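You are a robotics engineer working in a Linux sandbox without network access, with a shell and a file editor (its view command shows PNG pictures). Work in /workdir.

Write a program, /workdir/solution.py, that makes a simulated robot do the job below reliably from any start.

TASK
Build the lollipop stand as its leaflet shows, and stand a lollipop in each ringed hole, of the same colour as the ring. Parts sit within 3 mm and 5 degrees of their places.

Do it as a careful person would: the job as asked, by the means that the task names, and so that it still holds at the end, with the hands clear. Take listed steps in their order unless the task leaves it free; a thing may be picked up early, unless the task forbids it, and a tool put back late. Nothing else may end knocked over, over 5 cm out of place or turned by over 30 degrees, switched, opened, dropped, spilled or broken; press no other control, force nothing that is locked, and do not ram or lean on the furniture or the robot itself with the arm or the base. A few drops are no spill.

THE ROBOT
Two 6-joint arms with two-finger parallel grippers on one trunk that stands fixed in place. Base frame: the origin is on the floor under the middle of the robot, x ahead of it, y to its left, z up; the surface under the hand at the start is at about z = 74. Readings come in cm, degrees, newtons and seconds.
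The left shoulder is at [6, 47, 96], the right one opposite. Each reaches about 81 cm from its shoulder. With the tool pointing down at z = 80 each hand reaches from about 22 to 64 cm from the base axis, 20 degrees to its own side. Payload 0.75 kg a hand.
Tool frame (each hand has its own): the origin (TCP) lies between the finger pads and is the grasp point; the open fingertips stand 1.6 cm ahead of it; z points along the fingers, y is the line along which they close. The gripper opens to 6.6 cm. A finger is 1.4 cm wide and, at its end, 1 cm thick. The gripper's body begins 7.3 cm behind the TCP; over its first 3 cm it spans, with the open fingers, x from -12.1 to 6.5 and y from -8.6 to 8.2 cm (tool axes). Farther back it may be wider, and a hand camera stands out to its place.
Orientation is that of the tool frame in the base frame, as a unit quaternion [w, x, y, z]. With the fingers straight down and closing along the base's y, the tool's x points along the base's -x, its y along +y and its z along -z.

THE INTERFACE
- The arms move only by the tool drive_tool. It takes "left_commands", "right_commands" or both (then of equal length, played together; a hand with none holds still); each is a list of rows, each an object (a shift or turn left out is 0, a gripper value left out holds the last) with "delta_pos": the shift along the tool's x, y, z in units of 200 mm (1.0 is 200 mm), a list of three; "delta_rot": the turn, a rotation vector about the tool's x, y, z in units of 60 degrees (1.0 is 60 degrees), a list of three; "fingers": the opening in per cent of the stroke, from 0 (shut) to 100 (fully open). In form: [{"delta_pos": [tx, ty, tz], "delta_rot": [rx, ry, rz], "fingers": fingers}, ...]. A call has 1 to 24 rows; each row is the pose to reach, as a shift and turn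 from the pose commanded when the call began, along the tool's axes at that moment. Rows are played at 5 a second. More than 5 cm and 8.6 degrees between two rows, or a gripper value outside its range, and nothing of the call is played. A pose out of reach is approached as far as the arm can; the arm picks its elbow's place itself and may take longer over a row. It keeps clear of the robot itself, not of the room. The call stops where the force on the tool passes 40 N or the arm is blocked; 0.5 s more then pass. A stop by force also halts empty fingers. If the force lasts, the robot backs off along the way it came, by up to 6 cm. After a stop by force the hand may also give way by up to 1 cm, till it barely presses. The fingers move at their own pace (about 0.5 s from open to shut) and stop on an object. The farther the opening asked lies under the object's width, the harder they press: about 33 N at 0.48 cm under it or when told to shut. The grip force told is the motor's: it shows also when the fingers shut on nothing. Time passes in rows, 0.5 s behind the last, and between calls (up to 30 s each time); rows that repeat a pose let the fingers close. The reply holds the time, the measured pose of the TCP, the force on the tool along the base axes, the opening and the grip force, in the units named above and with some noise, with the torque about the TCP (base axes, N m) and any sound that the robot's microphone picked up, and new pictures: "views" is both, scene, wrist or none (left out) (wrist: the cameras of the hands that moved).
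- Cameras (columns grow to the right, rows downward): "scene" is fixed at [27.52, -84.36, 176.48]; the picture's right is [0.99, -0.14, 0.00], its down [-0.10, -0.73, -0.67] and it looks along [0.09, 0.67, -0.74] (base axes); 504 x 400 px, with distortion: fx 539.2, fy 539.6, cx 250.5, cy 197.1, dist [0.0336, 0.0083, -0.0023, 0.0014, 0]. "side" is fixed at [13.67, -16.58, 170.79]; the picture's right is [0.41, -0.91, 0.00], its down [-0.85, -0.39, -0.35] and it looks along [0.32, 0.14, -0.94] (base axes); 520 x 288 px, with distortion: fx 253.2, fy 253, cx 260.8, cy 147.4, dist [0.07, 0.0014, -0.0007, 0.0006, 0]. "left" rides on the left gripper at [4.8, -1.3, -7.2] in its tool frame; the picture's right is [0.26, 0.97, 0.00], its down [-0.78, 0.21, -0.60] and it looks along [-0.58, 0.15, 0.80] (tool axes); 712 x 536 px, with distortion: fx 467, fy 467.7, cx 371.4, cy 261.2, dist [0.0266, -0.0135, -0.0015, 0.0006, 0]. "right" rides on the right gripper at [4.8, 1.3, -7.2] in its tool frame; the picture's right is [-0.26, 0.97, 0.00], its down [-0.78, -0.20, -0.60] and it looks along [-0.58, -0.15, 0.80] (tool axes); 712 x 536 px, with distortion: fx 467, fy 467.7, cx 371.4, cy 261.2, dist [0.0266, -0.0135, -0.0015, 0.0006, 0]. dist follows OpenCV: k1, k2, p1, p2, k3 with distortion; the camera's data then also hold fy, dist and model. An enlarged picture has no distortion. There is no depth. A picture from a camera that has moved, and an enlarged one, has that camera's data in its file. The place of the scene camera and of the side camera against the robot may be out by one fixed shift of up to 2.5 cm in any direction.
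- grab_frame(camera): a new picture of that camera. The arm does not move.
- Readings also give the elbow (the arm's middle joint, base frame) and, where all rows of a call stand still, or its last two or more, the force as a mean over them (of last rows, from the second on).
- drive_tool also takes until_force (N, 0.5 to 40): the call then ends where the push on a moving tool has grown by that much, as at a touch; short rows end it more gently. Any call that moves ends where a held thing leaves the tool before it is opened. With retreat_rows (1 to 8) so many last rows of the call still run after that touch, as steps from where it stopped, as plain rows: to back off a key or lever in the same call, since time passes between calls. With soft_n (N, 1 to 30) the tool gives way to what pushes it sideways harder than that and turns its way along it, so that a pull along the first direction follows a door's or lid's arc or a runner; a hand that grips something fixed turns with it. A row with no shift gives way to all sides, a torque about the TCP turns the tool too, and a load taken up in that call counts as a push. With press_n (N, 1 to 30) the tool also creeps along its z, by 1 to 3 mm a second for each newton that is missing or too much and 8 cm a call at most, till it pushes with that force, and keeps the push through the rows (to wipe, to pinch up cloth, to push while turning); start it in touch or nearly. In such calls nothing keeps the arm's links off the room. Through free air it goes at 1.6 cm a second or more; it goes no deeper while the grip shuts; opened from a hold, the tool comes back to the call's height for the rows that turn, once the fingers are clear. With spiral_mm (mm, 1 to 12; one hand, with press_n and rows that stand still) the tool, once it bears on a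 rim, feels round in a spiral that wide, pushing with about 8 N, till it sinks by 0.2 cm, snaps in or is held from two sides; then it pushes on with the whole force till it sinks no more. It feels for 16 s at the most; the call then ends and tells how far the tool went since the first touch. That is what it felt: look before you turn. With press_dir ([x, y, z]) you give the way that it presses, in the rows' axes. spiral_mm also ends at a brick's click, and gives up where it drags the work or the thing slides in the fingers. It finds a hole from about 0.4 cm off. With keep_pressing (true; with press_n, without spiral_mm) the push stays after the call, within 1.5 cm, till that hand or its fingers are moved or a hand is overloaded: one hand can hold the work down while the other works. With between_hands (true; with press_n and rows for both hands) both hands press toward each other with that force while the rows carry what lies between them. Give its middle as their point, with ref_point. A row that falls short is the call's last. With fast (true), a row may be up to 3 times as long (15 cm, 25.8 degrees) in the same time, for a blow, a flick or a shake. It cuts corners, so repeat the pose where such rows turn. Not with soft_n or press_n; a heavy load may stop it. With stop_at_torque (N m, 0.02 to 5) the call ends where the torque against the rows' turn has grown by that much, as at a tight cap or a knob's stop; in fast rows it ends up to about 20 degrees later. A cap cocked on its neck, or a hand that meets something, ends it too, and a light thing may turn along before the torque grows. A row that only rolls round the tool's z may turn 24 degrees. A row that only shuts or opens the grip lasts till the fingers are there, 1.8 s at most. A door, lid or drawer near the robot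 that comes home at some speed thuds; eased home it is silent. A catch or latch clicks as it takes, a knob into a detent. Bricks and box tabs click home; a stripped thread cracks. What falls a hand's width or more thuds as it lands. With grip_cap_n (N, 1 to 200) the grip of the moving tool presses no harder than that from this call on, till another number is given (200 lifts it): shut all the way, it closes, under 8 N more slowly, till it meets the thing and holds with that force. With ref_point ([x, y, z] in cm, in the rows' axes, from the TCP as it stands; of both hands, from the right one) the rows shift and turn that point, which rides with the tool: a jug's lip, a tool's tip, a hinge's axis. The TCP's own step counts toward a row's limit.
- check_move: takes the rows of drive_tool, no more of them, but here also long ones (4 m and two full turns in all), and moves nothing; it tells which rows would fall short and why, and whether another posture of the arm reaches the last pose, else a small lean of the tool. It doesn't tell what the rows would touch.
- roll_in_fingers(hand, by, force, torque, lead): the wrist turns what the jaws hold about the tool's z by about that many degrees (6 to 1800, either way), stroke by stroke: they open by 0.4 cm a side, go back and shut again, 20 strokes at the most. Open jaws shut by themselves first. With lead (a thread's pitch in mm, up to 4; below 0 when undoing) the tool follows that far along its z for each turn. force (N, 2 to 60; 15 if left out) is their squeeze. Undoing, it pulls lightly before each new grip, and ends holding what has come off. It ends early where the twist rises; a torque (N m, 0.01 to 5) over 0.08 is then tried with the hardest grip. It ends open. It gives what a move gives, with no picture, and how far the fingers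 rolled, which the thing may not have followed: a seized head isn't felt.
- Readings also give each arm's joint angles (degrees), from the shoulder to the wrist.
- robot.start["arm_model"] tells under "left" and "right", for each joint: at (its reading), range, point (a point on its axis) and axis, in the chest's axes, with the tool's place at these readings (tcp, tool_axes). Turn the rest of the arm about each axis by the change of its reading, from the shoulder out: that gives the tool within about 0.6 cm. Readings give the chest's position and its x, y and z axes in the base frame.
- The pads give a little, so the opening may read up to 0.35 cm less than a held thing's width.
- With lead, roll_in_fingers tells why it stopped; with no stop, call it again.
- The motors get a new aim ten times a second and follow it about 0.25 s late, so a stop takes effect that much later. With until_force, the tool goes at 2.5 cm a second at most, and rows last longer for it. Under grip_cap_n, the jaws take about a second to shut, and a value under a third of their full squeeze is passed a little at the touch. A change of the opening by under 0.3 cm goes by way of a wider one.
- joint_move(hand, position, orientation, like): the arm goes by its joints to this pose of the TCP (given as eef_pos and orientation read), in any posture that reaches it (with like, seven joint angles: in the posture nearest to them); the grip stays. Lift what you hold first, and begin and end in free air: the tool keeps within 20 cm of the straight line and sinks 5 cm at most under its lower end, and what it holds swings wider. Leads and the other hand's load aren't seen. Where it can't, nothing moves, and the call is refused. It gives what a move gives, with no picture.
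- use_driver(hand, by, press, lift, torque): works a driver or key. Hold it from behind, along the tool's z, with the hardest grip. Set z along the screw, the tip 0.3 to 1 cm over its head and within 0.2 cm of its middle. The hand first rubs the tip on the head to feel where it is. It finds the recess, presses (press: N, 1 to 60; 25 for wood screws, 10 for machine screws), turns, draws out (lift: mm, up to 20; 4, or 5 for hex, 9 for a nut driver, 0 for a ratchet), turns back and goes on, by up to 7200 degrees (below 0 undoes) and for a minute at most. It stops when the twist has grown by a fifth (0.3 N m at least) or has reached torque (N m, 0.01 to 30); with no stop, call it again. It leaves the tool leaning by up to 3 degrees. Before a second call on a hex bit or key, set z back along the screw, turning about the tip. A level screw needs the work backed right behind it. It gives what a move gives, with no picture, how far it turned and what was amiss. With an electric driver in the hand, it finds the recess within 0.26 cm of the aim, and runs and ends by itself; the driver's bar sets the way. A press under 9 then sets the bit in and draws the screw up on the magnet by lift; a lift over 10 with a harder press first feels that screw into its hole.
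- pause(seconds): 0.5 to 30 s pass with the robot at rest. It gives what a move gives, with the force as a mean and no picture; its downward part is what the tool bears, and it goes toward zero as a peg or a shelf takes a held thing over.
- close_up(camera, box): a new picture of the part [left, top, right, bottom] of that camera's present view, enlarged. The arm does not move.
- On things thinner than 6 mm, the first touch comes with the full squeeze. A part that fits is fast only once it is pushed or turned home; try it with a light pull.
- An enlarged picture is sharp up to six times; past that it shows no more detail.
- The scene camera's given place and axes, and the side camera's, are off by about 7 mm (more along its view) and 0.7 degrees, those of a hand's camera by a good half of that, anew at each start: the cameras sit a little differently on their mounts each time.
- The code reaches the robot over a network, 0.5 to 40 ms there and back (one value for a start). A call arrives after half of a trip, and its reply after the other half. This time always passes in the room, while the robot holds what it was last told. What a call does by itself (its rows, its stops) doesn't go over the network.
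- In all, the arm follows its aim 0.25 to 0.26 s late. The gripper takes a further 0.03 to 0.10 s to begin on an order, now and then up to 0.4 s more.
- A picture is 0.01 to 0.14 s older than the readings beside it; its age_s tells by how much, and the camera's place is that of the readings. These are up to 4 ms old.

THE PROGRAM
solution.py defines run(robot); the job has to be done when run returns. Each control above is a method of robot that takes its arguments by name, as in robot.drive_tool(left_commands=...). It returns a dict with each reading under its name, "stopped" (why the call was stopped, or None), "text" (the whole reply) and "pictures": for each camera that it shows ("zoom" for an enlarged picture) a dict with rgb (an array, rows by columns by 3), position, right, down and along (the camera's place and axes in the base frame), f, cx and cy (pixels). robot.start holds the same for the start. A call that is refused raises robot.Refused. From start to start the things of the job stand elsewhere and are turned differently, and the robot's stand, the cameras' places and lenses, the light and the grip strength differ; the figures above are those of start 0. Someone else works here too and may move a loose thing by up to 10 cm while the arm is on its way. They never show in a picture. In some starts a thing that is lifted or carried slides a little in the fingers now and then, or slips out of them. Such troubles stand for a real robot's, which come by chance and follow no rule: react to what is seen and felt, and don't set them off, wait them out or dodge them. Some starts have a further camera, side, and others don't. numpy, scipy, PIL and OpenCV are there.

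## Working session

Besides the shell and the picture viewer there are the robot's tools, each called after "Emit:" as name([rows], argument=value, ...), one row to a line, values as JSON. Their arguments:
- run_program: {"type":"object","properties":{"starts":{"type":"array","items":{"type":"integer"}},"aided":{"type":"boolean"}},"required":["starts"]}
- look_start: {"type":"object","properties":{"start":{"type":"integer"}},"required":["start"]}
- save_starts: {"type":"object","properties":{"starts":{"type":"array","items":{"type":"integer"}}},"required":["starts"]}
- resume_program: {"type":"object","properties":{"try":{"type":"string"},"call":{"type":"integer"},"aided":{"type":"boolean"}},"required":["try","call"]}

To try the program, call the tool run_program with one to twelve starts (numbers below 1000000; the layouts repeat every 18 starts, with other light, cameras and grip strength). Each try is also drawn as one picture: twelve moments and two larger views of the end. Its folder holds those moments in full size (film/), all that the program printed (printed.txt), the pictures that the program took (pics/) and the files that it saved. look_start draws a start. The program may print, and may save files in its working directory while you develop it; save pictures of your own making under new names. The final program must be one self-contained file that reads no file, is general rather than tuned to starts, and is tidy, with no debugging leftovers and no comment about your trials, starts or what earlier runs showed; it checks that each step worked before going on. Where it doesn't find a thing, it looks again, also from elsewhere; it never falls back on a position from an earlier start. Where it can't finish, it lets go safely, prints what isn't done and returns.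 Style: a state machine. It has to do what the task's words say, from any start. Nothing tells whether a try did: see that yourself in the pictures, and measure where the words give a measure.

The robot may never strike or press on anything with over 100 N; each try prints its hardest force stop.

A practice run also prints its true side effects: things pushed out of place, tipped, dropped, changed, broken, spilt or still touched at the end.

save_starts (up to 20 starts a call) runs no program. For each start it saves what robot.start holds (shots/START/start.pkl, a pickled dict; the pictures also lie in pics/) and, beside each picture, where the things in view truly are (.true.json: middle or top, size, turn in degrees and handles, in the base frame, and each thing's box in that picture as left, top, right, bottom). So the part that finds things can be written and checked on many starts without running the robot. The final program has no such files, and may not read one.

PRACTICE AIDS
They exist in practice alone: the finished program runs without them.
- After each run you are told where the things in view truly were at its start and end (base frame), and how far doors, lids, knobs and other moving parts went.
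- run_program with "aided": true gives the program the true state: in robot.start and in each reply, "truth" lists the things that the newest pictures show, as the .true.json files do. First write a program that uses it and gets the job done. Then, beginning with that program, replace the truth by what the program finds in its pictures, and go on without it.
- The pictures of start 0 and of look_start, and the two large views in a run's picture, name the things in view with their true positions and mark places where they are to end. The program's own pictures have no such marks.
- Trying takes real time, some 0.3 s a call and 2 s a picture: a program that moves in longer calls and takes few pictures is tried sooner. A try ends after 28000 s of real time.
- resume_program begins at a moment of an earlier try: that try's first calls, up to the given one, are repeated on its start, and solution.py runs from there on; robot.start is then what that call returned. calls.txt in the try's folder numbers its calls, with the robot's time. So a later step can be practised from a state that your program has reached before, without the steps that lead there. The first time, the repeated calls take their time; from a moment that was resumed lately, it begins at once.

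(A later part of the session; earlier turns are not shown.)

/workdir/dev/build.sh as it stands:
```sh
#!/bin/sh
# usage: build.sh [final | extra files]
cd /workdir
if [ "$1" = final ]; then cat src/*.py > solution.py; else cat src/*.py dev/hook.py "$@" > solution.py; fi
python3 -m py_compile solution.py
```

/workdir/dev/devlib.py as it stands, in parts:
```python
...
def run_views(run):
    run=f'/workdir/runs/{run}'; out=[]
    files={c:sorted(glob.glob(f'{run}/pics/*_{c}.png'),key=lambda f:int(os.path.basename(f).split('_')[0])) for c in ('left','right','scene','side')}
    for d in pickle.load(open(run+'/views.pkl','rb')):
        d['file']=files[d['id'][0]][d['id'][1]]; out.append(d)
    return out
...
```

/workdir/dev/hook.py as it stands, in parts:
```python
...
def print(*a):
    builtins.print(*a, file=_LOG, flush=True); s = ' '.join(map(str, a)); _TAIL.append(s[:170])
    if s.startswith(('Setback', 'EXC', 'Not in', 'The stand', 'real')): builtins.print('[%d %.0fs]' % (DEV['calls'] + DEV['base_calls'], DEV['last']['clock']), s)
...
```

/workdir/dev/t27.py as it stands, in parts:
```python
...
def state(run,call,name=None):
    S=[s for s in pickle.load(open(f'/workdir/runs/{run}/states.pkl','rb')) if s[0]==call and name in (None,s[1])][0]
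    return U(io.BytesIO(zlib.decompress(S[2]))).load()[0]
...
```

```bash
cd /workdir; cat src/g_finding.py
```

```text
# ---------------------------------------------------------------- finding things

LEAFLET_WIDTH, LEAFLET_LEAN = 42.0, 25.0
HOLDERS = (24.0, 11.2, 2.0), (15.0, 14.0, 2.0)


def patches(view, colour):
    """The convex outline, in pixels, of each patch of a colour."""
    contours = cv2.findContours(view.mask(colour), cv2.RETR_EXTERNAL, cv2.CHAIN_APPROX_SIMPLE)[0]
    return [2.0 * cv2.convexHull(c)[:, 0] for c in contours if cv2.contourArea(c) >= 12]


def find_board(board, view, level):
    """Finds a board by its rings, given the rough height of its top. The camera's pose may be well out."""
    spots = {}
    for colour in board.rings:
        circles = [cv2.minEnclosingCircle(view.on_level(outline, level)[:, :2].astype(np.float32))
                   for outline in patches(view, colour)]
        spots[colour] = [complex(*centre) for centre, radius in circles if 0.7 < radius / RING_RADIUS < 1.4]
    rings = {colour: complex(*xy) for colour, xy in board.rings.items()}
    guesses = {}
    for a, b in itertools.combinations(rings, 2):
        for p, q in itertools.product(spots[a], spots[b]):
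            turn = (q - p) / (rings[b] - rings[a])
            if 0.8 < abs(turn) < 1.25:
                origin = p - turn * rings[a]
                hits = tuple((c, s) for c in rings for s in spots[c] if abs(origin + turn * rings[c] - s) < 1)
                guesses[hits] = pose(rz(np.angle(turn, deg=True)), (origin.real, origin.imag, level))
    for hits in sorted(guesses, key=len, reverse=True)[:3]:
        points = [(*board.rings[colour], 0) for colour, _ in hits]
        pixels = view.project([(spot.real, spot.imag, level) for _, spot in hits])

        def misses(x):
            return np.r_[(view.project(apply(guesses[hits] @ from_twist(x), points)) - pixels).ravel(), x / 2]
        guess = guesses[hits] @ from_twist(least_squares(misses, np.zeros(6)).x)
        fit = fit_outline(board.outline, [view], guess, doubt(5, 2), (20, 12, 6, 3, 2), 1.2)
        if board.is_seen(fit):
            return fit
    return None


def showing(views, point, most=8):
    """The nearest views that have a point in plain view."""
    return sorted((view for view in views if view.shows(point[None])[0]),
                  key=lambda view: norm(view.at[:3, 3] - point))[:most]


class TableMap:
    """Views laid over a grid of half-centimetre cells that covers the table around the base."""

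    def __init__(self, base, views, xs=(-20, 28), ys=(-52, 56)):
        self.views, self.tints = views, {}
        self.frame = base @ shift(xs[0], ys[0], TABLE - base[2, 3])
        x, y = np.meshgrid(np.arange(0, xs[1] - xs[0], 0.5), np.arange(0, ys[1] - ys[0], 0.5))
        self.points = apply(self.frame, np.stack([x, y, 0 * x], -1))
        picture, self.unseen = self.picture(1.5)
        self.level, self.coloured = picture.mean(-1) / np.median(picture.mean(-1)), hue_saturation(picture)[1] > 0.28
        self.holders, self.leaflet = self.find_holders(), self.find_leaflet()

    def place(self, cell, angle, height=0.0):
        return self.frame @ pose(rz(angle), (cell[0] / 2, cell[1] / 2, height))

    def covers(self, points, margin=0.0):
        xy = apply(inv(self.frame), points)[..., :2]
        return np.all((xy > margin) & (xy < np.array(self.points.shape[1::-1]) / 2 - margin), -1)

    def share_of(self, colour, heights):
        """For each cell, how far the views agree that the colour fills these heights above it."""
        total, count = 0, 0
        for height in heights:
            if height not in self.tints:
                colours, seen = map(np.array, zip(*(view.colours_at(self.points + height * UP) for view in self.views)))
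                self.tints[height] = hue_saturation(colours[seen]), seen
            tints, seen = self.tints[height]
            alike = np.zeros(seen.shape, np.float32)
            alike[seen] = likeness(*tints, colour)
            total, count = total + alike.sum(0), count + seen.sum(0)
        return np.float32(total / (count + 0.5 * len(heights)))

    def picture(self, height):
        """The median colour of each cell, and the cells that no view shows."""
        layers = []
        for view in self.views:
            colours, seen = view.colours_at(self.points + height * UP)
            seen &= angle_between(view.at[:3, 3] - self.points, UP) < 52
            layers.append(np.where(seen[..., None], colours, np.nan))
        layers = np.sort(layers, 0)
        picture = np.take_along_axis(layers, np.sum(np.isfinite(layers), 0)[None] // 2, 0)[0]
        return np.where(np.isnan(picture), np.nanmedian(picture, (0, 1)), picture), np.isnan(picture[..., 0])

    def matches(self, shares, length, width, rounding, count):
        """The best places (cell, angle) of an oblong with rounded corners whose shares exceed those around it."""
        half = math.ceil(math.hypot(length, width)) + 6
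        offsets = np.stack(np.meshgrid(*[np.arange(-half, half + 1) / 2] * 2), -1)
        angles = np.arange(0, 180, min(40 / length, 5) if length > 2 * rounding else 180)
        responses = []
        for angle in angles:
            beyond = np.abs(offsets @ rz(angle)[:2, :2]) - np.array([length, width]) / 2 + rounding
            outside = norm(np.maximum(beyond, 0)) - rounding
            inner, outer = outside <= 0, (outside > 0.7 * rounding) & (outside < 0.7 * rounding + 1.5)
            responses.append(cv2.filter2D(shares, -1, inner / inner.sum() - outer / outer.sum(),
                                          borderType=cv2.BORDER_CONSTANT))
        best, turns, found = np.max(responses, 0), np.argmax(responses, 0), []
        for _ in range(count):
            _, value, _, cell = cv2.minMaxLoc(best)
            if value > 0.15:
                found.append((cell, angles[turns[cell[::-1]]]))
            cv2.circle(best, cell, 6, 0, -1)
        return found

    def strokes(self, colour, heights, length, width, count):
        return self.matches(self.share_of(colour, heights), length, width, width / 2, count)

    def find_holders(self):
        darkness, holders = np.clip((0.8 - self.level) / 0.25, 0, 1 - 0.7 * self.coloured), []
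        for size in HOLDERS:
            for cell, angle in self.matches(darkness, *size[:2], 0, 1):
                holders.append(Solid(self.place(cell, angle, size[2] / 2), np.array(size) / 2 + [0.1, 0.1, 0]))
                darkness[holders[-1].distance(self.points) < 1] = 0
        return holders

    def is_over_holder(self, point):
        return any(holder.distance(np.r_[point[:2], TABLE + 1][None])[0] <= 0 for holder in self.holders)

    def clutter(self, known):
        """Solids for what else is on the table, and a flat one for all that is not bare table."""
        apart, off_holders = (clearance(self.points[..., None, :], 0, solids) > 3 for solids in (known, self.holders))
        bulky = Relief(self.frame, smoothed(smoothed((self.unseen | self.coloured) & apart, 1, 4), 9, 6), 4.5)
        sweets = smoothed((self.level < 0.4) & apart & off_holders, 6, 6)
        trays = [block(self.place((x, y), 0), (-2.5, depth / 2 + 2.5), (-1.5, width / 2 + 1.5), (0, 6))
                 for x, y, depth, width, _ in cv2.connectedComponentsWithStats(np.uint8(sweets))[2][1:] if x > 0]
        marked = Relief(self.frame, (self.unseen | smoothed((self.level < 0.7) | self.coloured, 5, 1)) & apart, 0)
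        return [*self.holders, *trays, bulky, self.leaflet], marked

    def find_leaflet(self):
        """The leaning leaflet, found by the foot and sides of its creamy paper; else a wall across the back."""
        picture, _ = self.picture(0.2)
        warmth = np.float32((picture[..., 0] - picture[..., 2]) / picture.mean(-1))
        sideways, backward = (np.clip((np.roll(warmth, -2, k) - np.roll(warmth, 2, k)) / 0.04, -1, 1) for k in (0, 1))
        cells, first = round(LEAFLET_WIDTH), round(0.6 * warmth.shape[1])
        side = np.roll(cv2.blur(sideways, (12, 3)), -8, 1)
        scores = cv2.blur(backward, (3, 2 * cells)) + 0.15 * (np.roll(side, cells, 0) - np.roll(side, -cells, 0))
        _, best, _, (column, row) = cv2.minMaxLoc(scores[:, first:-14])
        if best < 0.5:
            return block(self.place((first + 8, 0), 0), (0, 60), (-50, 150), (0, 27))
        foot, half = self.place((first + column - 1, row), 0), LEAFLET_WIDTH / 2 + 0.5
        return block(foot @ pose(ry(LEAFLET_LEAN)), (0, 30), (-half, half), (0, 31))


def disc(diameter):
    return cv2.getStructuringElement(cv2.MORPH_ELLIPSE, (round(2 * diameter) | 1,) * 2)


def smoothed(mask, hole, speck):
    """A table mask without the holes and the specks of up to these widths."""
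    closed = cv2.morphologyEx(np.uint8(mask), cv2.MORPH_CLOSE, disc(hole))
    return cv2.morphologyEx(closed, cv2.MORPH_OPEN, disc(speck)) > 0


def has_holder_risen(before, after, centre):
    """Whether a holder covers more of the table around a point in the later view."""
    x, y = np.meshgrid(*[np.arange(-15, 15, 0.5)] * 2)
    points = np.stack([centre[0] + x, centre[1] + y, np.full(x.shape, TABLE + HOLDERS[0][2])], -1)
    (old, was_seen), (new, is_seen) = before.colours_at(points), after.colours_at(points)
    return smoothed(was_seen & is_seen & (new.max(-1) < 0.7 * old.min(-1)), 0, 1).sum() > 60


def find_sign(sign, table):
    """Finds the sign standing upright."""
    fits = []
    for cell, angle in table.strokes('print', (3.5, 5, 6.5, 11.8), 2 * sign.half_width, 1.2, 14):
        guess = table.place(cell, angle - 90, 2.3)
        views = showing(table.views, apply(guess, (0, 0, 7)), 8)
        if views:
            fits.append(fit_outline(sign.outline, views, guess, doubt((0.5, 2, 5), (0.7, 1, 0.3)), (20, 12, 8, 5, 3)))
    fits = [fit for fit in fits if sign.is_seen(fit) and fit.share('top', 'side', 'foot') > 0.6]
    return max(fits, key=Fit.matched, default=NOT_FOUND)


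def find_post(post, table, is_free):
    """Finds a post that stands in a hole or lies on the table."""
    guesses = [table.place(cell, 0, 2.2 + post.half) for cell, _ in table.strokes('wood', (4, 6, 8), 2, 2, 6)]
    guesses += [table.place(cell, angle, height) @ pose(ry(90))
                for height in (1, 3.3) for cell, angle in table.strokes('wood', (height,), 8, 2, 3)]
    fits = []
    for guess in guesses:
        views = showing(table.views, guess[:3, 3], 6)
        if views and is_free(guess[:3, 3]):
            turn = (1, 1, 0.01) if guess[2, 2] > 0.9 else (8, 3, 0.01)
            fits.append(fit_outline(post.outline, views, guess, doubt(turn, 0.7), (16, 10, 6, 4, 3)))
    return max(filter(post.is_seen, fits), key=Fit.share, default=NOT_FOUND)


def resting_stick(lollipop, views, head):
    """The likeliest direction of the stick of a lollipop at rest, and the evidence for it."""
    lowest = math.degrees(math.asin(min((head[2] - TABLE - lollipop.stick_radius) / lollipop.length, 1)))
    azimuth, dip = grid(np.arange(0, 360, 2.5), np.arange(lowest, -7, -3))
    directions = (rz(azimuth) @ ry(dip))[..., 0]
    neck, stick = lollipop.stick_evidence(views, head, directions, 0.42)
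    evidence = stick * (0.3 + neck) + 0.2 * (dip == lowest) + 0.3 * (dip == 90)
    return directions[np.argmax(evidence)], evidence.max()


def find_lollipop(lollipop, table, is_free):
    """Finds a lollipop at rest by its round head, at any height where one may lie or stand, and by its stick."""
    tried, best = [], (0, NOT_FOUND)
    for height in (1.35, 3.6, 8.1, 12.7, 17.4):
        for cell, _ in table.strokes(lollipop.colour, (height,), 2.4, 2.4, 8 if height < 10 else 3):
            guess = table.place(cell, 0, height)
            views = showing(table.views, guess[:3, 3], 6)
            if not views or not is_free(guess[:3, 3]):
                continue
            fit = fit_outline(lollipop.head_outline, views, guess, doubt(0.01, (0.7, 0.7, 1)), (16, 10, 6, 4, 3))
            head = fit.pose[:3, 3].copy()
            rise = head[2] - TABLE - lollipop.resting[2, 3]
            is_seen = lollipop.is_seen(fit, 0.3 if rise > 5 and table.is_over_holder(head) else 0.45)
            if not is_seen or not is_free(head) or rise < -1 or any(norm(head - p) < 0.7 for p in tried):
                continue
            tried.append(fit.pose[:3, 3])
            head[2] -= rise * (rise < 0.6)
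            direction, evidence = resting_stick(lollipop, views, head)
            score = fit.share() * evidence * min(len(views), 3) ** 0.5 * (0.6 if height > 10 else 1)
            dev_print('      ?', lollipop.colour, head, direction, '%.2f %.2f' % (fit.share(), evidence), len(views))
            if evidence > 0.4 and score > best[0]:
                guess = pose(rz(heading(direction)) @ ry(-angle_between(direction, -UP)), head)
                spreads = ((3, 0.5, 0.01), (0.05, 0.3, 0.3)) if rise < 0.6 else ((2, 2, 0.01), 0.3)
                best = score, fit_outline(lollipop.outline, views, guess, doubt(*spreads), (4, 3, 2))
    return best[1]


def calibrate(arms, sightings, base):
    """Fits the arms' errors and the base's pose to its poses in the cameras; returns it and each view's misfit."""
    count = len(ERROR_SPREAD)
    groups = []
    for arm in arms:
        own = [(view, fit) for view, fit in sightings if view.arm == arm.name]
        spreads = [np.linalg.inv(fit.information) + np.diag([0.15] * 3 + [0.03] * 3) ** 2 for _, fit in own]
        groups.append((np.array([view.joints for view, _ in own]).reshape(-1, 6),
                       np.array([fit.pose for _, fit in own]).reshape(-1, 4, 4),
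                       np.array([np.linalg.inv(np.linalg.cholesky(s)) for s in spreads]).reshape(-1, 6, 6)))

    def placed(x):
        return base @ pose(rz(x[-1]), x[-4:-1])

    def misfits(x):
        rows = []
        for i, (arm, (q, seen, weights)) in enumerate(zip(arms, groups)):
            arm.calibrate(x[i * count:(i + 1) * count] * ERROR_SPREAD)
            if len(q):
                twists = to_twist(inv(arm.chain.tool(q) @ arm.camera @ seen) @ placed(x))
                rows.append((weights @ twists[..., None])[..., 0])
        return np.vstack(rows)

    def residuals(x):
        misses = misfits(x).ravel()
        return np.r_[misses / (1 + (misses / 3) ** 2) ** 0.25, x[:-4], (placed(x)[2, 3] - TABLE - Base.size[2]) / 0.3]

    x = least_squares(residuals, np.r_[np.concatenate([arm.errors / ERROR_SPREAD for arm in arms]), [0] * 4]).x
    return placed(x), np.sqrt(np.mean(misfits(x) ** 2, 1))
```

```bash
cd /workdir; ls runs/045_start174/pics | tail -14; cat dev/last.py; cat dev/mont.py; cat dev/t27.py; cat dev/resume.py
```

```text
156_right.json
156_right.png
157_right.json
157_right.png
158_right.json
158_right.png
159_right.json
159_right.png
160_right.json
160_right.png
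162_right.json
162_right.png
163_right.json
163_right.png
"""last.py COLS WIDTH RUN[:i,j] ... : the last (or given) views of runs"""
from devlib import *
ims=[]
for a in sys.argv[3:]:
    r,*idx=a.split(':'); V=run_views(r)
    for i in (map(int,idx[0].split(',')) if idx else [-2]):
        im=cv2.imread(V[i]['file']); cv2.putText(im,f"{r[4:]} v{i%len(V)} c{V[i]['call']}",(4,22),0,0.8,(0,255,255),2); ims.append(im)
mont(ims,'/workdir/v/m.png',int(sys.argv[1]),int(sys.argv[2]))
import sys, cv2, numpy as np
def mont(fs, out, cols=3, w=520):
    ims=[]
    for f in fs:
        im=cv2.imread(f) if isinstance(f,str) else f
        h=int(w*0.76)
        s=min(w/im.shape[1],h/im.shape[0])
        im=cv2.resize(im,None,fx=s,fy=s,interpolation=cv2.INTER_AREA if s<1 else cv2.INTER_CUBIC)
        c=np.zeros((h,w,3),np.uint8); c[:im.shape[0],:im.shape[1]]=im[:h,:w]
        if isinstance(f,str): cv2.putText(c,f.split('/')[-1][:-4],(4,16),0,0.55,(0,255,255),1)
        ims.append(c)
    while len(ims)%cols: ims.append(np.zeros_like(ims[0]))
    cv2.imwrite(out,np.vstack([np.hstack(ims[i:i+cols]) for i in range(0,len(ims),cols)]))
if __name__=='__main__':
    mont(sys.argv[3:], '/workdir/v/m.png', int(sys.argv[1]), int(sys.argv[2]))
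from devlib import *
import zlib,io
class U(pickle.Unpickler):
    def persistent_load(s,p): return globals()[p[1]] if p[0]=='class' else None
def state(run,call,name=None):
    S=[s for s in pickle.load(open(f'/workdir/runs/{run}/states.pkl','rb')) if s[0]==call and name in (None,s[1])][0]
    return U(io.BytesIO(zlib.decompress(S[2]))).load()[0]
if __name__=='__main__':
  for call in (164,193):
    j=state('017_start8',call); m=j.move; a=m.arm; w=j.other(a)
    c,r=a.spheres(a.read,load=NO_LOAD); print(call,a.name,a.read,w.read,'tool',a.tool[:3,3],a.tool[:3,2],a.tool[:3,1],'w',w.tool[:3,3],w.tool[:3,2])
    g=w.solid().distance(c)-r; print(' watcher',g.min(),np.argmin(g),c[np.argmin(g)])
    for p in j.bench.parts:
        if p.pose is not None:
            g=np.min([s.distance(c)-r for s in p.solids()],0)
            if g.min()<3: print(' ',p.name,g.min().round(2),hand_spheres(a.gap)[np.argmin(g)] if np.argmin(g)<len(hand_spheres(1)) else 'link')
"""usage: resume.py RUN:CALL[:state] ... [extra dev files]: builds solution.py so that it goes on from those moments"""
import sys,pickle,base64,subprocess,glob
extra=[a for a in sys.argv[1:] if a.endswith('.py')]; L=[]
for a in sys.argv[1:]:
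    if a in extra: continue
    run,call,*name=a.split(':'); call=int(call)
    S=[s for s in pickle.load(open(f'/workdir/runs/{run}/states.pkl','rb')) if s[0]==call and (not name or name[0]==s[1])][0]
    L.append((call,base64.b64encode(S[2]))); print('resumes at',run,S[:2])
open('/workdir/dev/_resume.py','w').write(f'''
def dev_run(robot):
    def miss(item):
        job = item[1][0]
        return sum(norm(a.nominal.tool(a.read)[:3, 3] - robot.start[a.name + '_eef_pos']) for a in job.arms)
    DEV['base_calls'], (job, name) = min([(c, _thaw(base64.b64decode(d), robot)) for c, d in {L!r}], key=miss)
    for a in job.arms:
        a.lens = View(robot.grab_frame(camera=a.name)['pictures'][a.name], np.eye(4), a.gains, a.camera, FULL_GAP)
    if 'dev_fix' in globals(): dev_fix(job)
    job.work(getattr(job, name))
''')
subprocess.run(['/workdir/dev/build.sh','dev/_resume.py',*extra])
```

```bash
cd /workdir/dev; rm -f ../v/m.png; python3 last.py 2 600 045_start174:-1,-2,-17,-18
```

```text
(no output)
```

View /workdir/v/m.png

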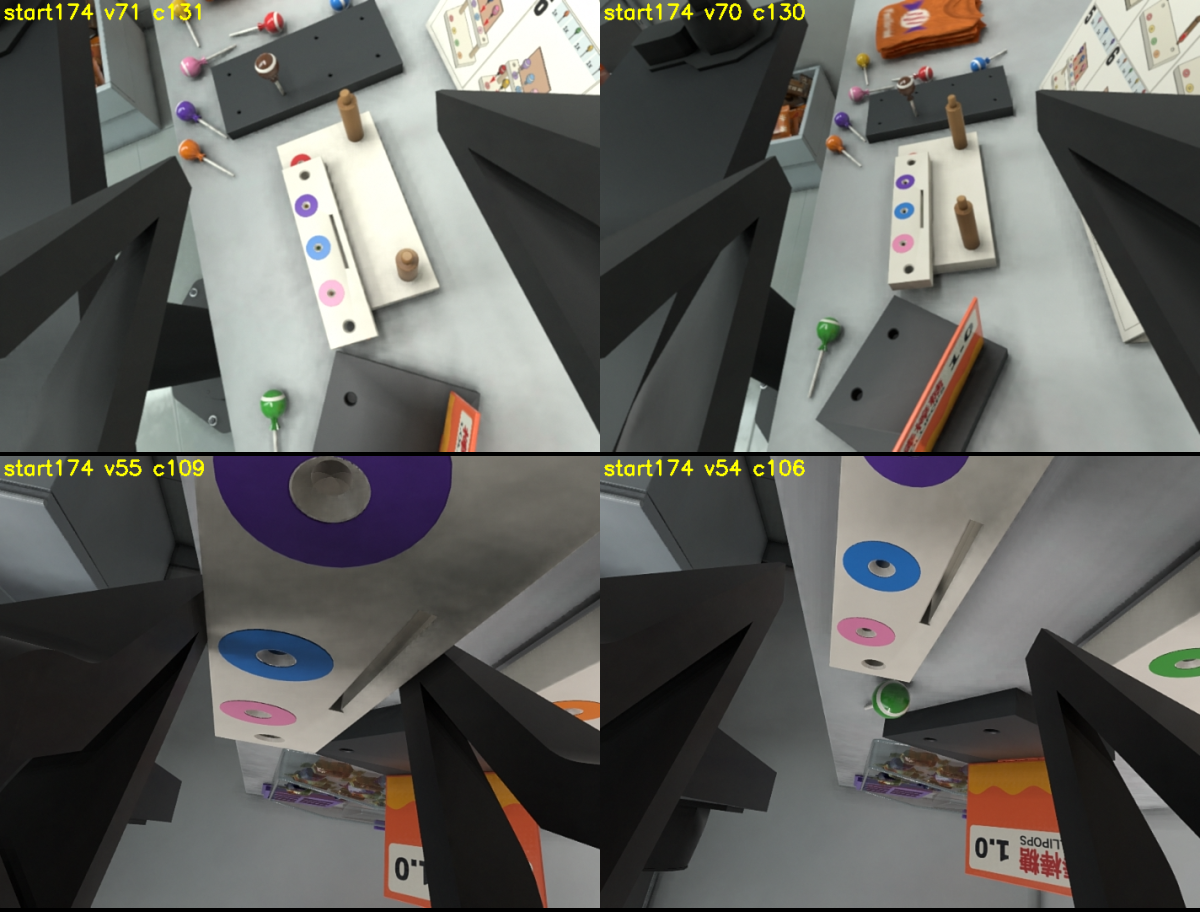

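```bash
cd /workdir; for f in $(grep -l "left the tool\|slipped out\|not in the hand" runs/0[2-4]*/log.txt); do awk -v f=$f '/^\[/ && /approach/ {a=$0; n++} /^\[/ {st=$3} /left the tool|slipped out|not in the hand/ {gsub(/ lollipop|array|np.float64/,"",a); print substr(f,6,14), n, st, substr(a,1,70), substr($0,10,40)} /^The stand|^Not in/ {print "      ->", $0}' $f; done | cut -c1-190; ls -d runs/0[2-4]*_start* | wc -l
```

```text
020_start37/lo 5 line_up [106 301s] approach ('shelf', 'left', 1.4, 'seat') the shelf is not in the hand as it was.
020_start37/lo 5 regain [106 301s] approach ('shelf', 'left', 1.4, 'seat') the shelf is not in the hand as it was.
020_start39/lo 2 carry [52 160s] approach ('green', 'right', 8.1, ([ 31.74, -30.16])) the right arm stopped (stopped in row 21
025_start90/lo 12 carry [242 622s] approach ('yellow', 'left', 6.4, ([35.38, -0.08]), 'h0') the yellow lollipop has slipped out of t
      -> The stand is built and filled.
025_start96/lo 3 grasp [57 166s] approach ('post', 'right', 1.7, 'seat', 'h0') the post has slipped out of the fingers.
      -> The stand is built and filled.
032_start135/l 3 grasp [59 158s] approach ('purple', 'left', 11.0, ([32.7 , 35.39]), 'h3') the purple lollipop has slipped out of t
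      -> The stand is built and filled.
033_start150/l 6 carry [88 212s] approach ('post', 'right', 0.6, 'seat', 'h0') the right arm stopped (stopped in row 10
      -> The stand is built and filled.
033_start152/l 4 grasp [90 234s] approach ('shelf', 'right', 0.9, 'seat', 'h0') the shelf has slipped out of the fingers
      -> The stand is built and filled.
033_start153/l 3 carry [59 149s] approach ('purple', 'left', 10.1, ([50.12, 35.52]), 'h3') the left arm stopped (stopped in row 3 (
      -> The stand is built and filled.
042_start160/l 5 carry [103 266s] approach ('shelf', 'right', 0.9, 'seat', 'h0') the right arm stopped (stopped in row 8 
045_start174/l 5 carry [102 247s] approach ('shelf', 'left', 1.3, 'seat', 'h0') the left arm stopped (stopped in row 10 
94
```

```bash
cd /workdir; cat src/f_arm.py
```

```text
# ---------------------------------------------------------------- an arm

FULL_GAP = 6.6
APPROACH, LIFT = 5.0, 4.0
NO_LOAD = np.zeros((0, 4))
# joint travel that surely gets a joint through its friction, and how far a moving joint trails its command
JOINT_SLACK = np.array([0.8, 1.4, 1.2, 1.0, 0.9, 1.0])
JOINT_TRAIL = np.array([0.22, 0.5, 0.5, 0.25, 0.35, 0.45])
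# how far each joint gives way, in degrees for a newton metre, and the weights it bears at elbow, wrist and tool
JOINT_GIVE = np.array([1.0, 0.25, 0.25, 1.0, 1.2, 2.0])
WEIGHTS = np.array([6.6, 5.1, 1.7])
# how far the joints' zeros, the arm's mounting and the camera's mounting may be out
ERROR_SPREAD = np.r_[[3.0] * 6, 0.4, 0.4, 0.01, [0.4] * 3, [0.4] * 3, [0.4] * 3]


class Setback(Exception):
    """A step did not work."""


class Arm:
    """One arm with its gripper and camera. Joint angles are as read; poses are the calibrated, true ones."""

    def __init__(self, robot, name):
        start = robot.start
        self.robot, self.name, self.other = robot, name, None
        self.side = 1 if name == 'left' else -1
        self.geometry = start['arm_model'][name], np.array(start['chest position'])
        self.nominal = Chain(*self.geometry)
        self.take(start)
        self.command, self.in_step = self.read, False
        self.told_camera = inv(self.nominal.tool(self.read)) @ told_pose(self.picture)
        self.calibrate(np.zeros(len(ERROR_SPREAD)))
        self.gains = white_balance(self.picture['rgb'])
        self.lens = View(self.picture, np.eye(4), self.gains, self.camera, FULL_GAP)
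        self.trail, self.lead, self.sense = np.zeros((2, 6)), np.zeros(6), np.ones(6)
        self.load = NO_LOAD

    def calibrate(self, errors):
        self.errors = errors
        self.chain = Chain(*self.geometry, errors[:12])
        self.camera = from_twist(errors[12:]) @ self.told_camera

    def take(self, reply):
        w, x, y, z = reply[self.name + '_orientation']
        told = pose(Rotation.from_quat([x, y, z, w]).as_matrix(), reply[self.name + '_eef_pos'])
        self.read = self.nominal.joints(told)
        self.gap, self.posture = reply[self.name + '_finger_gap'], reply[self.name + '_joint angles']
        self.force = np.array(reply[self.name + '_wrist_force'])
        self.picture = reply['pictures'].get(self.name) if reply.get('pictures') else None

    @property
    def tool(self):
        return self.chain.tool(self.read)

    def view(self):
        if self.picture is None:
            self.picture = self.robot.grab_frame(camera=self.name)['pictures'][self.name]
        view = View(self.picture, self.tool @ self.camera, self.gains, self.camera, self.gap)
        view.arm, view.joints, self.picture = self.name, self.read, None
        return view

    # -- what it can reach

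    def strain(self, q):
        """How awkward a posture is: 0 at ease, infinite beyond what the arm does well."""
        room = np.minimum(q - self.chain.low, self.chain.high - q).min(-1)
        elbow, wrist = q[..., 2] - self.chain.bend, q[..., 4]
        margins = np.stack([(room - 2) / 18, (elbow - 20) / 35, (wrist - 12) / 20, (108 - wrist) / 15], -1)
        strain = np.sum(np.maximum(1 - margins, 0) ** 2, -1)
        return np.where(np.all(margins > 0, -1), strain, np.inf)

    def spheres(self, q, gap=None, load=None):
        """Centres and radii of spheres that fill the arm and what it holds."""
        elbow, wrist, T = self.chain.links(q)
        hand = np.vstack([hand_spheres(self.gap if gap is None else gap), self.load if load is None else load])
        links = [wrist + t * (elbow - wrist) for t in (0.15, 0.3, 0.45, 0.6, 0.8, 1.0)]
        links += [elbow + t * (self.chain.shoulder - elbow) for t in (0.2, 0.4, 0.6)]
        centres = np.concatenate([apply(T, hand[:, :3]), np.stack(links, -2)], -2)
        return centres, np.r_[hand[:, 3], [4.5] * len(links)]

    def solid(self, q=None):
        """The arm as an obstacle to the other one."""
        return Cloud(*self.spheres(self.read if q is None else q))

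    def rate(self, poses, solids, gap=None, load=None):
        """Joint angles, strain and clearance for tool poses."""
        q = self.chain.joints(poses)
        strain = self.strain(q)
        room = np.full(strain.shape, -np.inf)
        within = np.isfinite(strain)
        if within.any():
            room[within] = clearance(*self.spheres(q[within], gap, load), solids)
        return q, strain, room

    def access(self, poses, solids, gap, least=0.1):
        """The cost of using tool poses, coming along the fingers and going straight up; infinite where it can't."""
        costs = np.zeros(poses.shape[:-2])
        for weight, back, up in ((1, 0, 0), (0.3, APPROACH, 0), (0.3, 0, LIFT), (0.1, APPROACH / 2, 0)):
            left = np.isfinite(costs)
            _, strain, room = self.rate(shift(z=up) @ poses[left] @ shift(z=-back), solids, gap, NO_LOAD)
            costs[left] += weight * np.where(room > least, strain + 2 * np.clip(1 - room, 0, 1) ** 2, np.inf)
        return costs

    def cheapest(self, poses, costs, solids, gap):
        """The least sum of the given cost and that of access, and the index of the pose that has it."""
        bounds = (costs + self.strain(self.chain.joints(poses))).ravel()
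        order, best = np.argsort(bounds), (np.inf, 0)
        for first in range(0, min(len(order), 6000), 150):
            batch = order[first:first + 150]
            if not bounds[batch[0]] < best[0]:
                break
            sums = costs.ravel()[batch] + self.access(poses.reshape(-1, 4, 4)[batch], solids, gap)
            best = min(best, (sums.min(), batch[np.argmin(sums)]))
        return best[0], np.unravel_index(best[1], costs.shape)

    # -- moving

    def order_for(self, q):
        """The tool pose to command so that the joints, sagging under the arm's weight, come to rest at q."""
        elbow, wrist, T = self.nominal.links(q[..., None, :] + 0.01 * np.eye(7, 6))
        energy = np.stack([elbow[..., 2], wrist[..., 2], T[..., 2, 3]], -1) @ WEIGHTS / 100
        return self.nominal.tool(q + JOINT_GIVE * (energy[..., :6] - energy[..., 6:]) / math.radians(0.01))

    def divide(self, path, step=4.2, turn=7.5):
        """The joint path after its first point, cut into pieces short enough for a row."""
        pieces = []
        for a, b in zip(path, path[1:]):
            count = 1
            while True:
                T = self.nominal.tool(np.linspace(a, b, count + 1))
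                twists = to_twist(inv(T[:-1]) @ T[1:])
                excess = max(norm(twists[:, :3]).max() / turn, norm(twists[:, 3:]).max() / step,
                             np.abs(b - a).max() / count / 12)
                if excess <= 1:
                    break
                count = math.ceil(count * excess)
            pieces.extend(np.linspace(a, b, count + 1)[1:])
        return np.array(pieces)

    def play(self, path, gap=None, look=False):
        """Commands the joints along a path; a stop on the way is a setback."""
        steps = self.divide([self.command, *path])
        for first in range(0, len(steps), 24):
            part = steps[first:first + 24]
            twists = to_twist(inv(self.order_for(self.command)) @ self.order_for(part))
            rows = [{'delta_pos': (x[3:] / 20).tolist(), 'delta_rot': (x[:3] / 60).tolist()} for x in twists]
            if gap is not None:
                rows[0]['fingers'] = float(np.clip(100 * gap / FULL_GAP, 0, 100))
            views = 'wrist' if look and first + 24 >= len(steps) else 'none'
            reply = self.call(self.robot.drive_tool, **{self.name + '_commands': rows}, views=views)
            stopped = reply['stopped'] or (np.abs(part[-1] - self.read).max() > 12 and 'it fell short')
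            self.command = part[-1]
            if stopped or 'out of reach' in reply['text']:
                self.command, self.in_step = self.read, False
            if stopped:
                raise Setback(f'the {self.name} arm stopped ({stopped})')

    def call(self, control, **arguments):
        try:
            reply = control(**arguments)
        except self.robot.Refused as refusal:
            raise Setback(f'a move of the {self.name} arm was refused ({refusal})') from None
        self.take(reply)
        self.other.take(reply)
        return reply

    def set_gap(self, gap):
        self.play([self.command] * 2, gap)

    def get_in_step(self):
        """At first and after a stop the commanded pose is uncertain; a joint move sets it anew."""
        T = self.order_for(self.read)
        x, y, z, w = Rotation.from_matrix(T[:3, :3]).as_quat()
        self.command = self.read
        self.call(self.robot.joint_move, hand=self.name, position=T[:3, 3].tolist(), orientation=[w, x, y, z],
                  like=list(self.posture))
        self.in_step = True

    def route(self, goal, solids, gap):
        """A joint path to the goal that keeps clear of the solids, lifting the hand on the way where needed."""
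        def tightness(path):
            """By how much a path lacks the room that is wished for; infinite if it would touch something."""
            q = np.vstack([path[0], self.divide(path, 2.0, 6.0)])
            centres, radii = self.spheres(q, gap)
            room = clearance(centres, radii, solids)
            way = np.r_[0, np.cumsum(norm(np.diff(centres[:, 0], axis=0)))]
            wished = np.minimum(np.minimum(room[0] + 0.15 * way, room[-1] + 0.15 * (way[-1] - way)) - 0.4, 2.5)
            within = np.all((q[1:] > self.chain.low + 1) & (q[1:] < self.chain.high - 1)) and q[1:, 4].min() > 8
            return np.max(wished - room) if within and np.all(room > np.minimum(wished, 0.3)) else np.inf

        def lifted(q, height):
            raised = self.chain.joints(shift(z=height) @ self.chain.tool(q))
            near = np.isfinite(self.strain(raised)) and np.abs(raised - q).max() < 60
            return raised if near else q + height * np.array([0, -1.3, 0.4, 0, 0, 0])

        def paths():
            yield [goal]
            for a, b in sorted(itertools.product((0, 4, 9, 16, 25), repeat=2), key=sum)[1:]:
                yield [lifted(self.command, a), lifted(goal, b), goal]
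            for _ in range(150):
                a, b = lifted(self.command, chance.uniform(0, 20)), lifted(goal, chance.uniform(0, 20))
                yield [a, (a + b) / 2 + chance.normal([0, -20, 10, 0, 0, 0], [15, 12, 15, 20, 10, 30]), b, goal]

        chance, tried = np.random.default_rng(0), []
        for path in paths():
            tried.append((tightness([self.command, *path]), path))
            if tried[-1][0] <= 0:
                break
        lack, path = min(tried, key=lambda entry: entry[0])
        if not np.isfinite(lack):
            raise Setback(f'the {self.name} arm has no clear way')
        return path

    def travel(self, goal, solids, gap=None, look=False):
        """Goes to a posture through free air, easing off at the end."""
        steps = self.divide([self.command, *self.route(goal, solids, max(self.gap, gap or 0))])
        last = steps[-1] - (steps[-2] if len(steps) > 1 else self.command)
        self.play([*steps[:-1], *(steps[-1] - last * share for share in (0.35, 0.1, 0))], gap, look)
        if not self.in_step:
            self.get_in_step()
            self.play([goal] * 2, look=look)

    def joints(self, T):
        q = self.chain.joints(T)
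        if not np.all((q > self.chain.low + 1) & (q < self.chain.high - 1)) or q[..., 4].min() < 6:
            raise Setback(f'a pose is out of the reach of the {self.name} arm')
        return q

    def slide(self, T, look=False):
        """Moves the tool along a straight line; the joints' friction is allowed for, but nothing is corrected."""
        count = max(2, math.ceil(norm(T[:3, 3] - self.tool[:3, 3])))
        q = self.joints(np.array([blend(self.tool, T, t) for t in np.linspace(0, 1, count + 1)]))
        if np.abs(np.diff(q, axis=0)).max() > 40:
            raise Setback(f'the wrist of the {self.name} arm would flip')
        lead = JOINT_TRAIL * np.clip((q[-1] - q[0]) / 0.5, -1, 1)
        self.play([*(q[1:] + lead), q[-1] + lead], look=look)

    def arrive(self, T, back, learn=0.7, look=False):
        """Comes onto a pose from a little way back with every joint in motion, and learns how they trail.

        Returns whether it is in free air there; if not, it stops pressing on what it touches.
        """
        goal = self.joints(T)
        way = self.joints(pose(p=back) @ T) - goal
        self.sense = np.where(np.abs(way) > 0.2, np.sign(way), self.sense)
        side = (self.sense > 0).astype(int), np.arange(6)
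        self.lead = self.trail[side] - self.sense * JOINT_TRAIL
        shares = np.array([(1, 1), (1, 1), (1, 1), (0.9, 0.5), (0.6, 0.2), (0.3, 0.07), (0.1, 0.02), (0, 0)])
        self.play(goal + self.lead + shares @ [way, self.sense * JOINT_SLACK], look=look)
        is_free, miss = norm(self.force) < 12, norm(self.tool[:3, 3] - T[:3, 3])
        if not is_free:
            self.play([self.read] * 2, look=look)
        if miss > 1.2:
            raise Setback(f'something holds up the {self.name} hand')
        step = learn * is_free * np.clip(goal - self.read, -0.7, 0.7)
        self.trail[side] = np.clip(self.trail[side] + step, -1.5, 1.5)
        return is_free

    def glide(self, T):
        """Goes on slowly from an arrival to a pose nearby."""
        way = self.joints(T) - self.read
        trail = np.where(way > 0, self.trail[0], self.trail[1]) + JOINT_TRAIL * np.sign(way)
        lead = self.lead + np.minimum(np.abs(way) / 0.3, 1) * (trail - self.lead)
        self.play(self.read + lead + way * np.linspace(0, 1, 10)[:, None])

    def bear(self, T, forces, point):
        """Goes on from an arrival to a pose, and there bears on a point with one force after another."""
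        goal = self.joints(T)
        moved = apply(self.chain.tool(goal + 0.01 * np.eye(6)) @ inv(T), [point])[:, 0] - point
        torques = np.asarray(forces, float) @ moved.T / math.radians(0.01) / 100
        self.play(goal + self.lead + JOINT_GIVE * torques)

    def pictures(self, poses, points):
        """For each tool pose and point, whether it is in the picture beside the open fingers."""
        return self.lens.sample(self.lens.pixels(apply(inv(poses @ self.camera), points)))[1]

    def share_shown(self, poses, points, solids):
        """For each tool pose, the share of the points that its picture would show past the solids."""
        return np.mean(is_in_sight((poses @ self.camera)[:, :3, 3], points, solids) & self.pictures(poses, points), 1)

    def viewpoints(self, target, distance, leans, rolls=(0, 180)):
        """Tool poses from which the camera looks at the target."""
        ahead = heading(target - self.chain.shoulder)
        R = tool_axes(*grid(ahead + np.arange(-75, 76, 15), leans, rolls))
        sight = self.camera[:3, :3] @ unit([0, -0.12, 1])
        return pose(R, target - R @ (self.camera[:3, 3] + distance * sight))
```

```bash
cd /workdir/dev; cat > t70.py <<'E'
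from t27 import *
run='045_start174'; j=state(run,112,'survey'); V=run_views(run)
print(len(V),[ (i,v['call']) for i,v in enumerate(V) if v['call']>110])
E
python3 t70.py; cat devlib.py; cat t62.py
```

```text
72 [(56, 116), (57, 117), (58, 118), (59, 119), (60, 120), (61, 121), (62, 122), (63, 123), (64, 124), (65, 125), (66, 126), (67, 127), (68, 128), (69, 129), (70, 130), (71, 131)]
import json, pickle, glob, os, sys, time
for _f in sorted(glob.glob('/workdir/src/*.py')):
    exec(compile(open(_f).read(), _f, 'exec'))
from mont import mont
np.set_printoptions(precision=2,suppress=True,linewidth=200)
def load(f):
    d=json.load(open(f[:-4]+'.json')); d['rgb']=cv2.imread(f)[:,:,::-1].copy(); return d
def rpose(r,h):
    w,x,y,z=r[h+'_orientation']
    return pose(Rotation.from_quat([x,y,z,w]).as_matrix(),r[h+'_eef_pos'])
def bgr(v): return np.clip(v.rgb,0,255).astype(np.uint8)[:,:,::-1].copy()
def ortho(v,T,x0,x1,y0,y1,s,z=0):
    xs=np.arange(x1,x0,-1/s); ys=np.arange(y1,y0,-1/s)
    Y,X=np.meshgrid(ys,xs)
    uv=v.project(apply(T,np.stack([X,Y,np.full_like(X,z)],-1))).astype(np.float32)
    return cv2.remap(bgr(v),uv[...,0],uv[...,1],cv2.INTER_CUBIC)
def draw(v,outline,T,im=None,reach=2,scale=1):
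    im=cv2.resize(bgr(v),None,fx=scale,fy=scale,interpolation=cv2.INTER_CUBIC) if im is None else im
    L=inv(v.at)@T
    for e in [e for e in outline(inv(L)[:3,3]) if len(e.points)]:
        px,n,seen,found=seek_edge(v,L,e,reach); uv=v.pixels(apply(L,e.points))
        for p,o,s,f in zip(uv,px,seen,found):
            c=(0,255,0) if f and np.linalg.norm(p-o)<1.2 else (0,0,255) if s else (255,0,0)
            if np.abs(p).max()<3000: cv2.circle(im,tuple(np.round(((p+.5)*scale-.5)*8).astype(int)),8,c,-1,cv2.LINE_AA,3)
    return im
def last_run(): return sorted(glob.glob('/workdir/runs/*'))[-1]
def shot(s): return pickle.load(open(f'/workdir/shots/{s}/start.pkl','rb'))
def truth(s):
    T={}
    for f in glob.glob(f'/workdir/shots/{s}/pics/*.true.json'):
        for t in json.load(open(f))['things']: T[(t['name'],tuple(t['centre']))]=t
    return list(T.values())
def run_views(run):
    run=f'/workdir/runs/{run}'; out=[]
    files={c:sorted(glob.glob(f'{run}/pics/*_{c}.png'),key=lambda f:int(os.path.basename(f).split('_')[0])) for c in ('left','right','scene','side')}
    for d in pickle.load(open(run+'/views.pkl','rb')):
        d['file']=files[d['id'][0]][d['id'][1]]; out.append(d)
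    return out
def open_view(d):
    v=View(load(d['file']),d['at'],d['gains'],d['mount'],d['gap']); v.arm,v.joints,v.file,v.call=d['arm'],d['joints'],d['file'],d['call']; return v
dev_print = lambda *a: None if a[0].strip()=="?" else print(*a)
from t60 import *
dev_print=print
import t60,devlib
devlib.dev_print=print
run,c0,c1=sys.argv[1],int(sys.argv[2]),int(sys.argv[3])
j=state(run,c1,'choose'); V=[open_view(d) for d in run_views(run) if c0<d['call']<=c1]; b=j.bench
b.find_parts(V)
cv2.imwrite('/workdir/v/m.png',np.vstack([show(b.table,[]),cv2.resize(np.uint8(255*np.clip(b.table.share_of('brown',(8.1,)),0,1)),None,fx=4,fy=4).T[::-1,::-1][...,None].repeat(3,2)]))
print([(p.name,p.pose[:3,3]) for p in b.parts if b.is_at_hand(p)])
```

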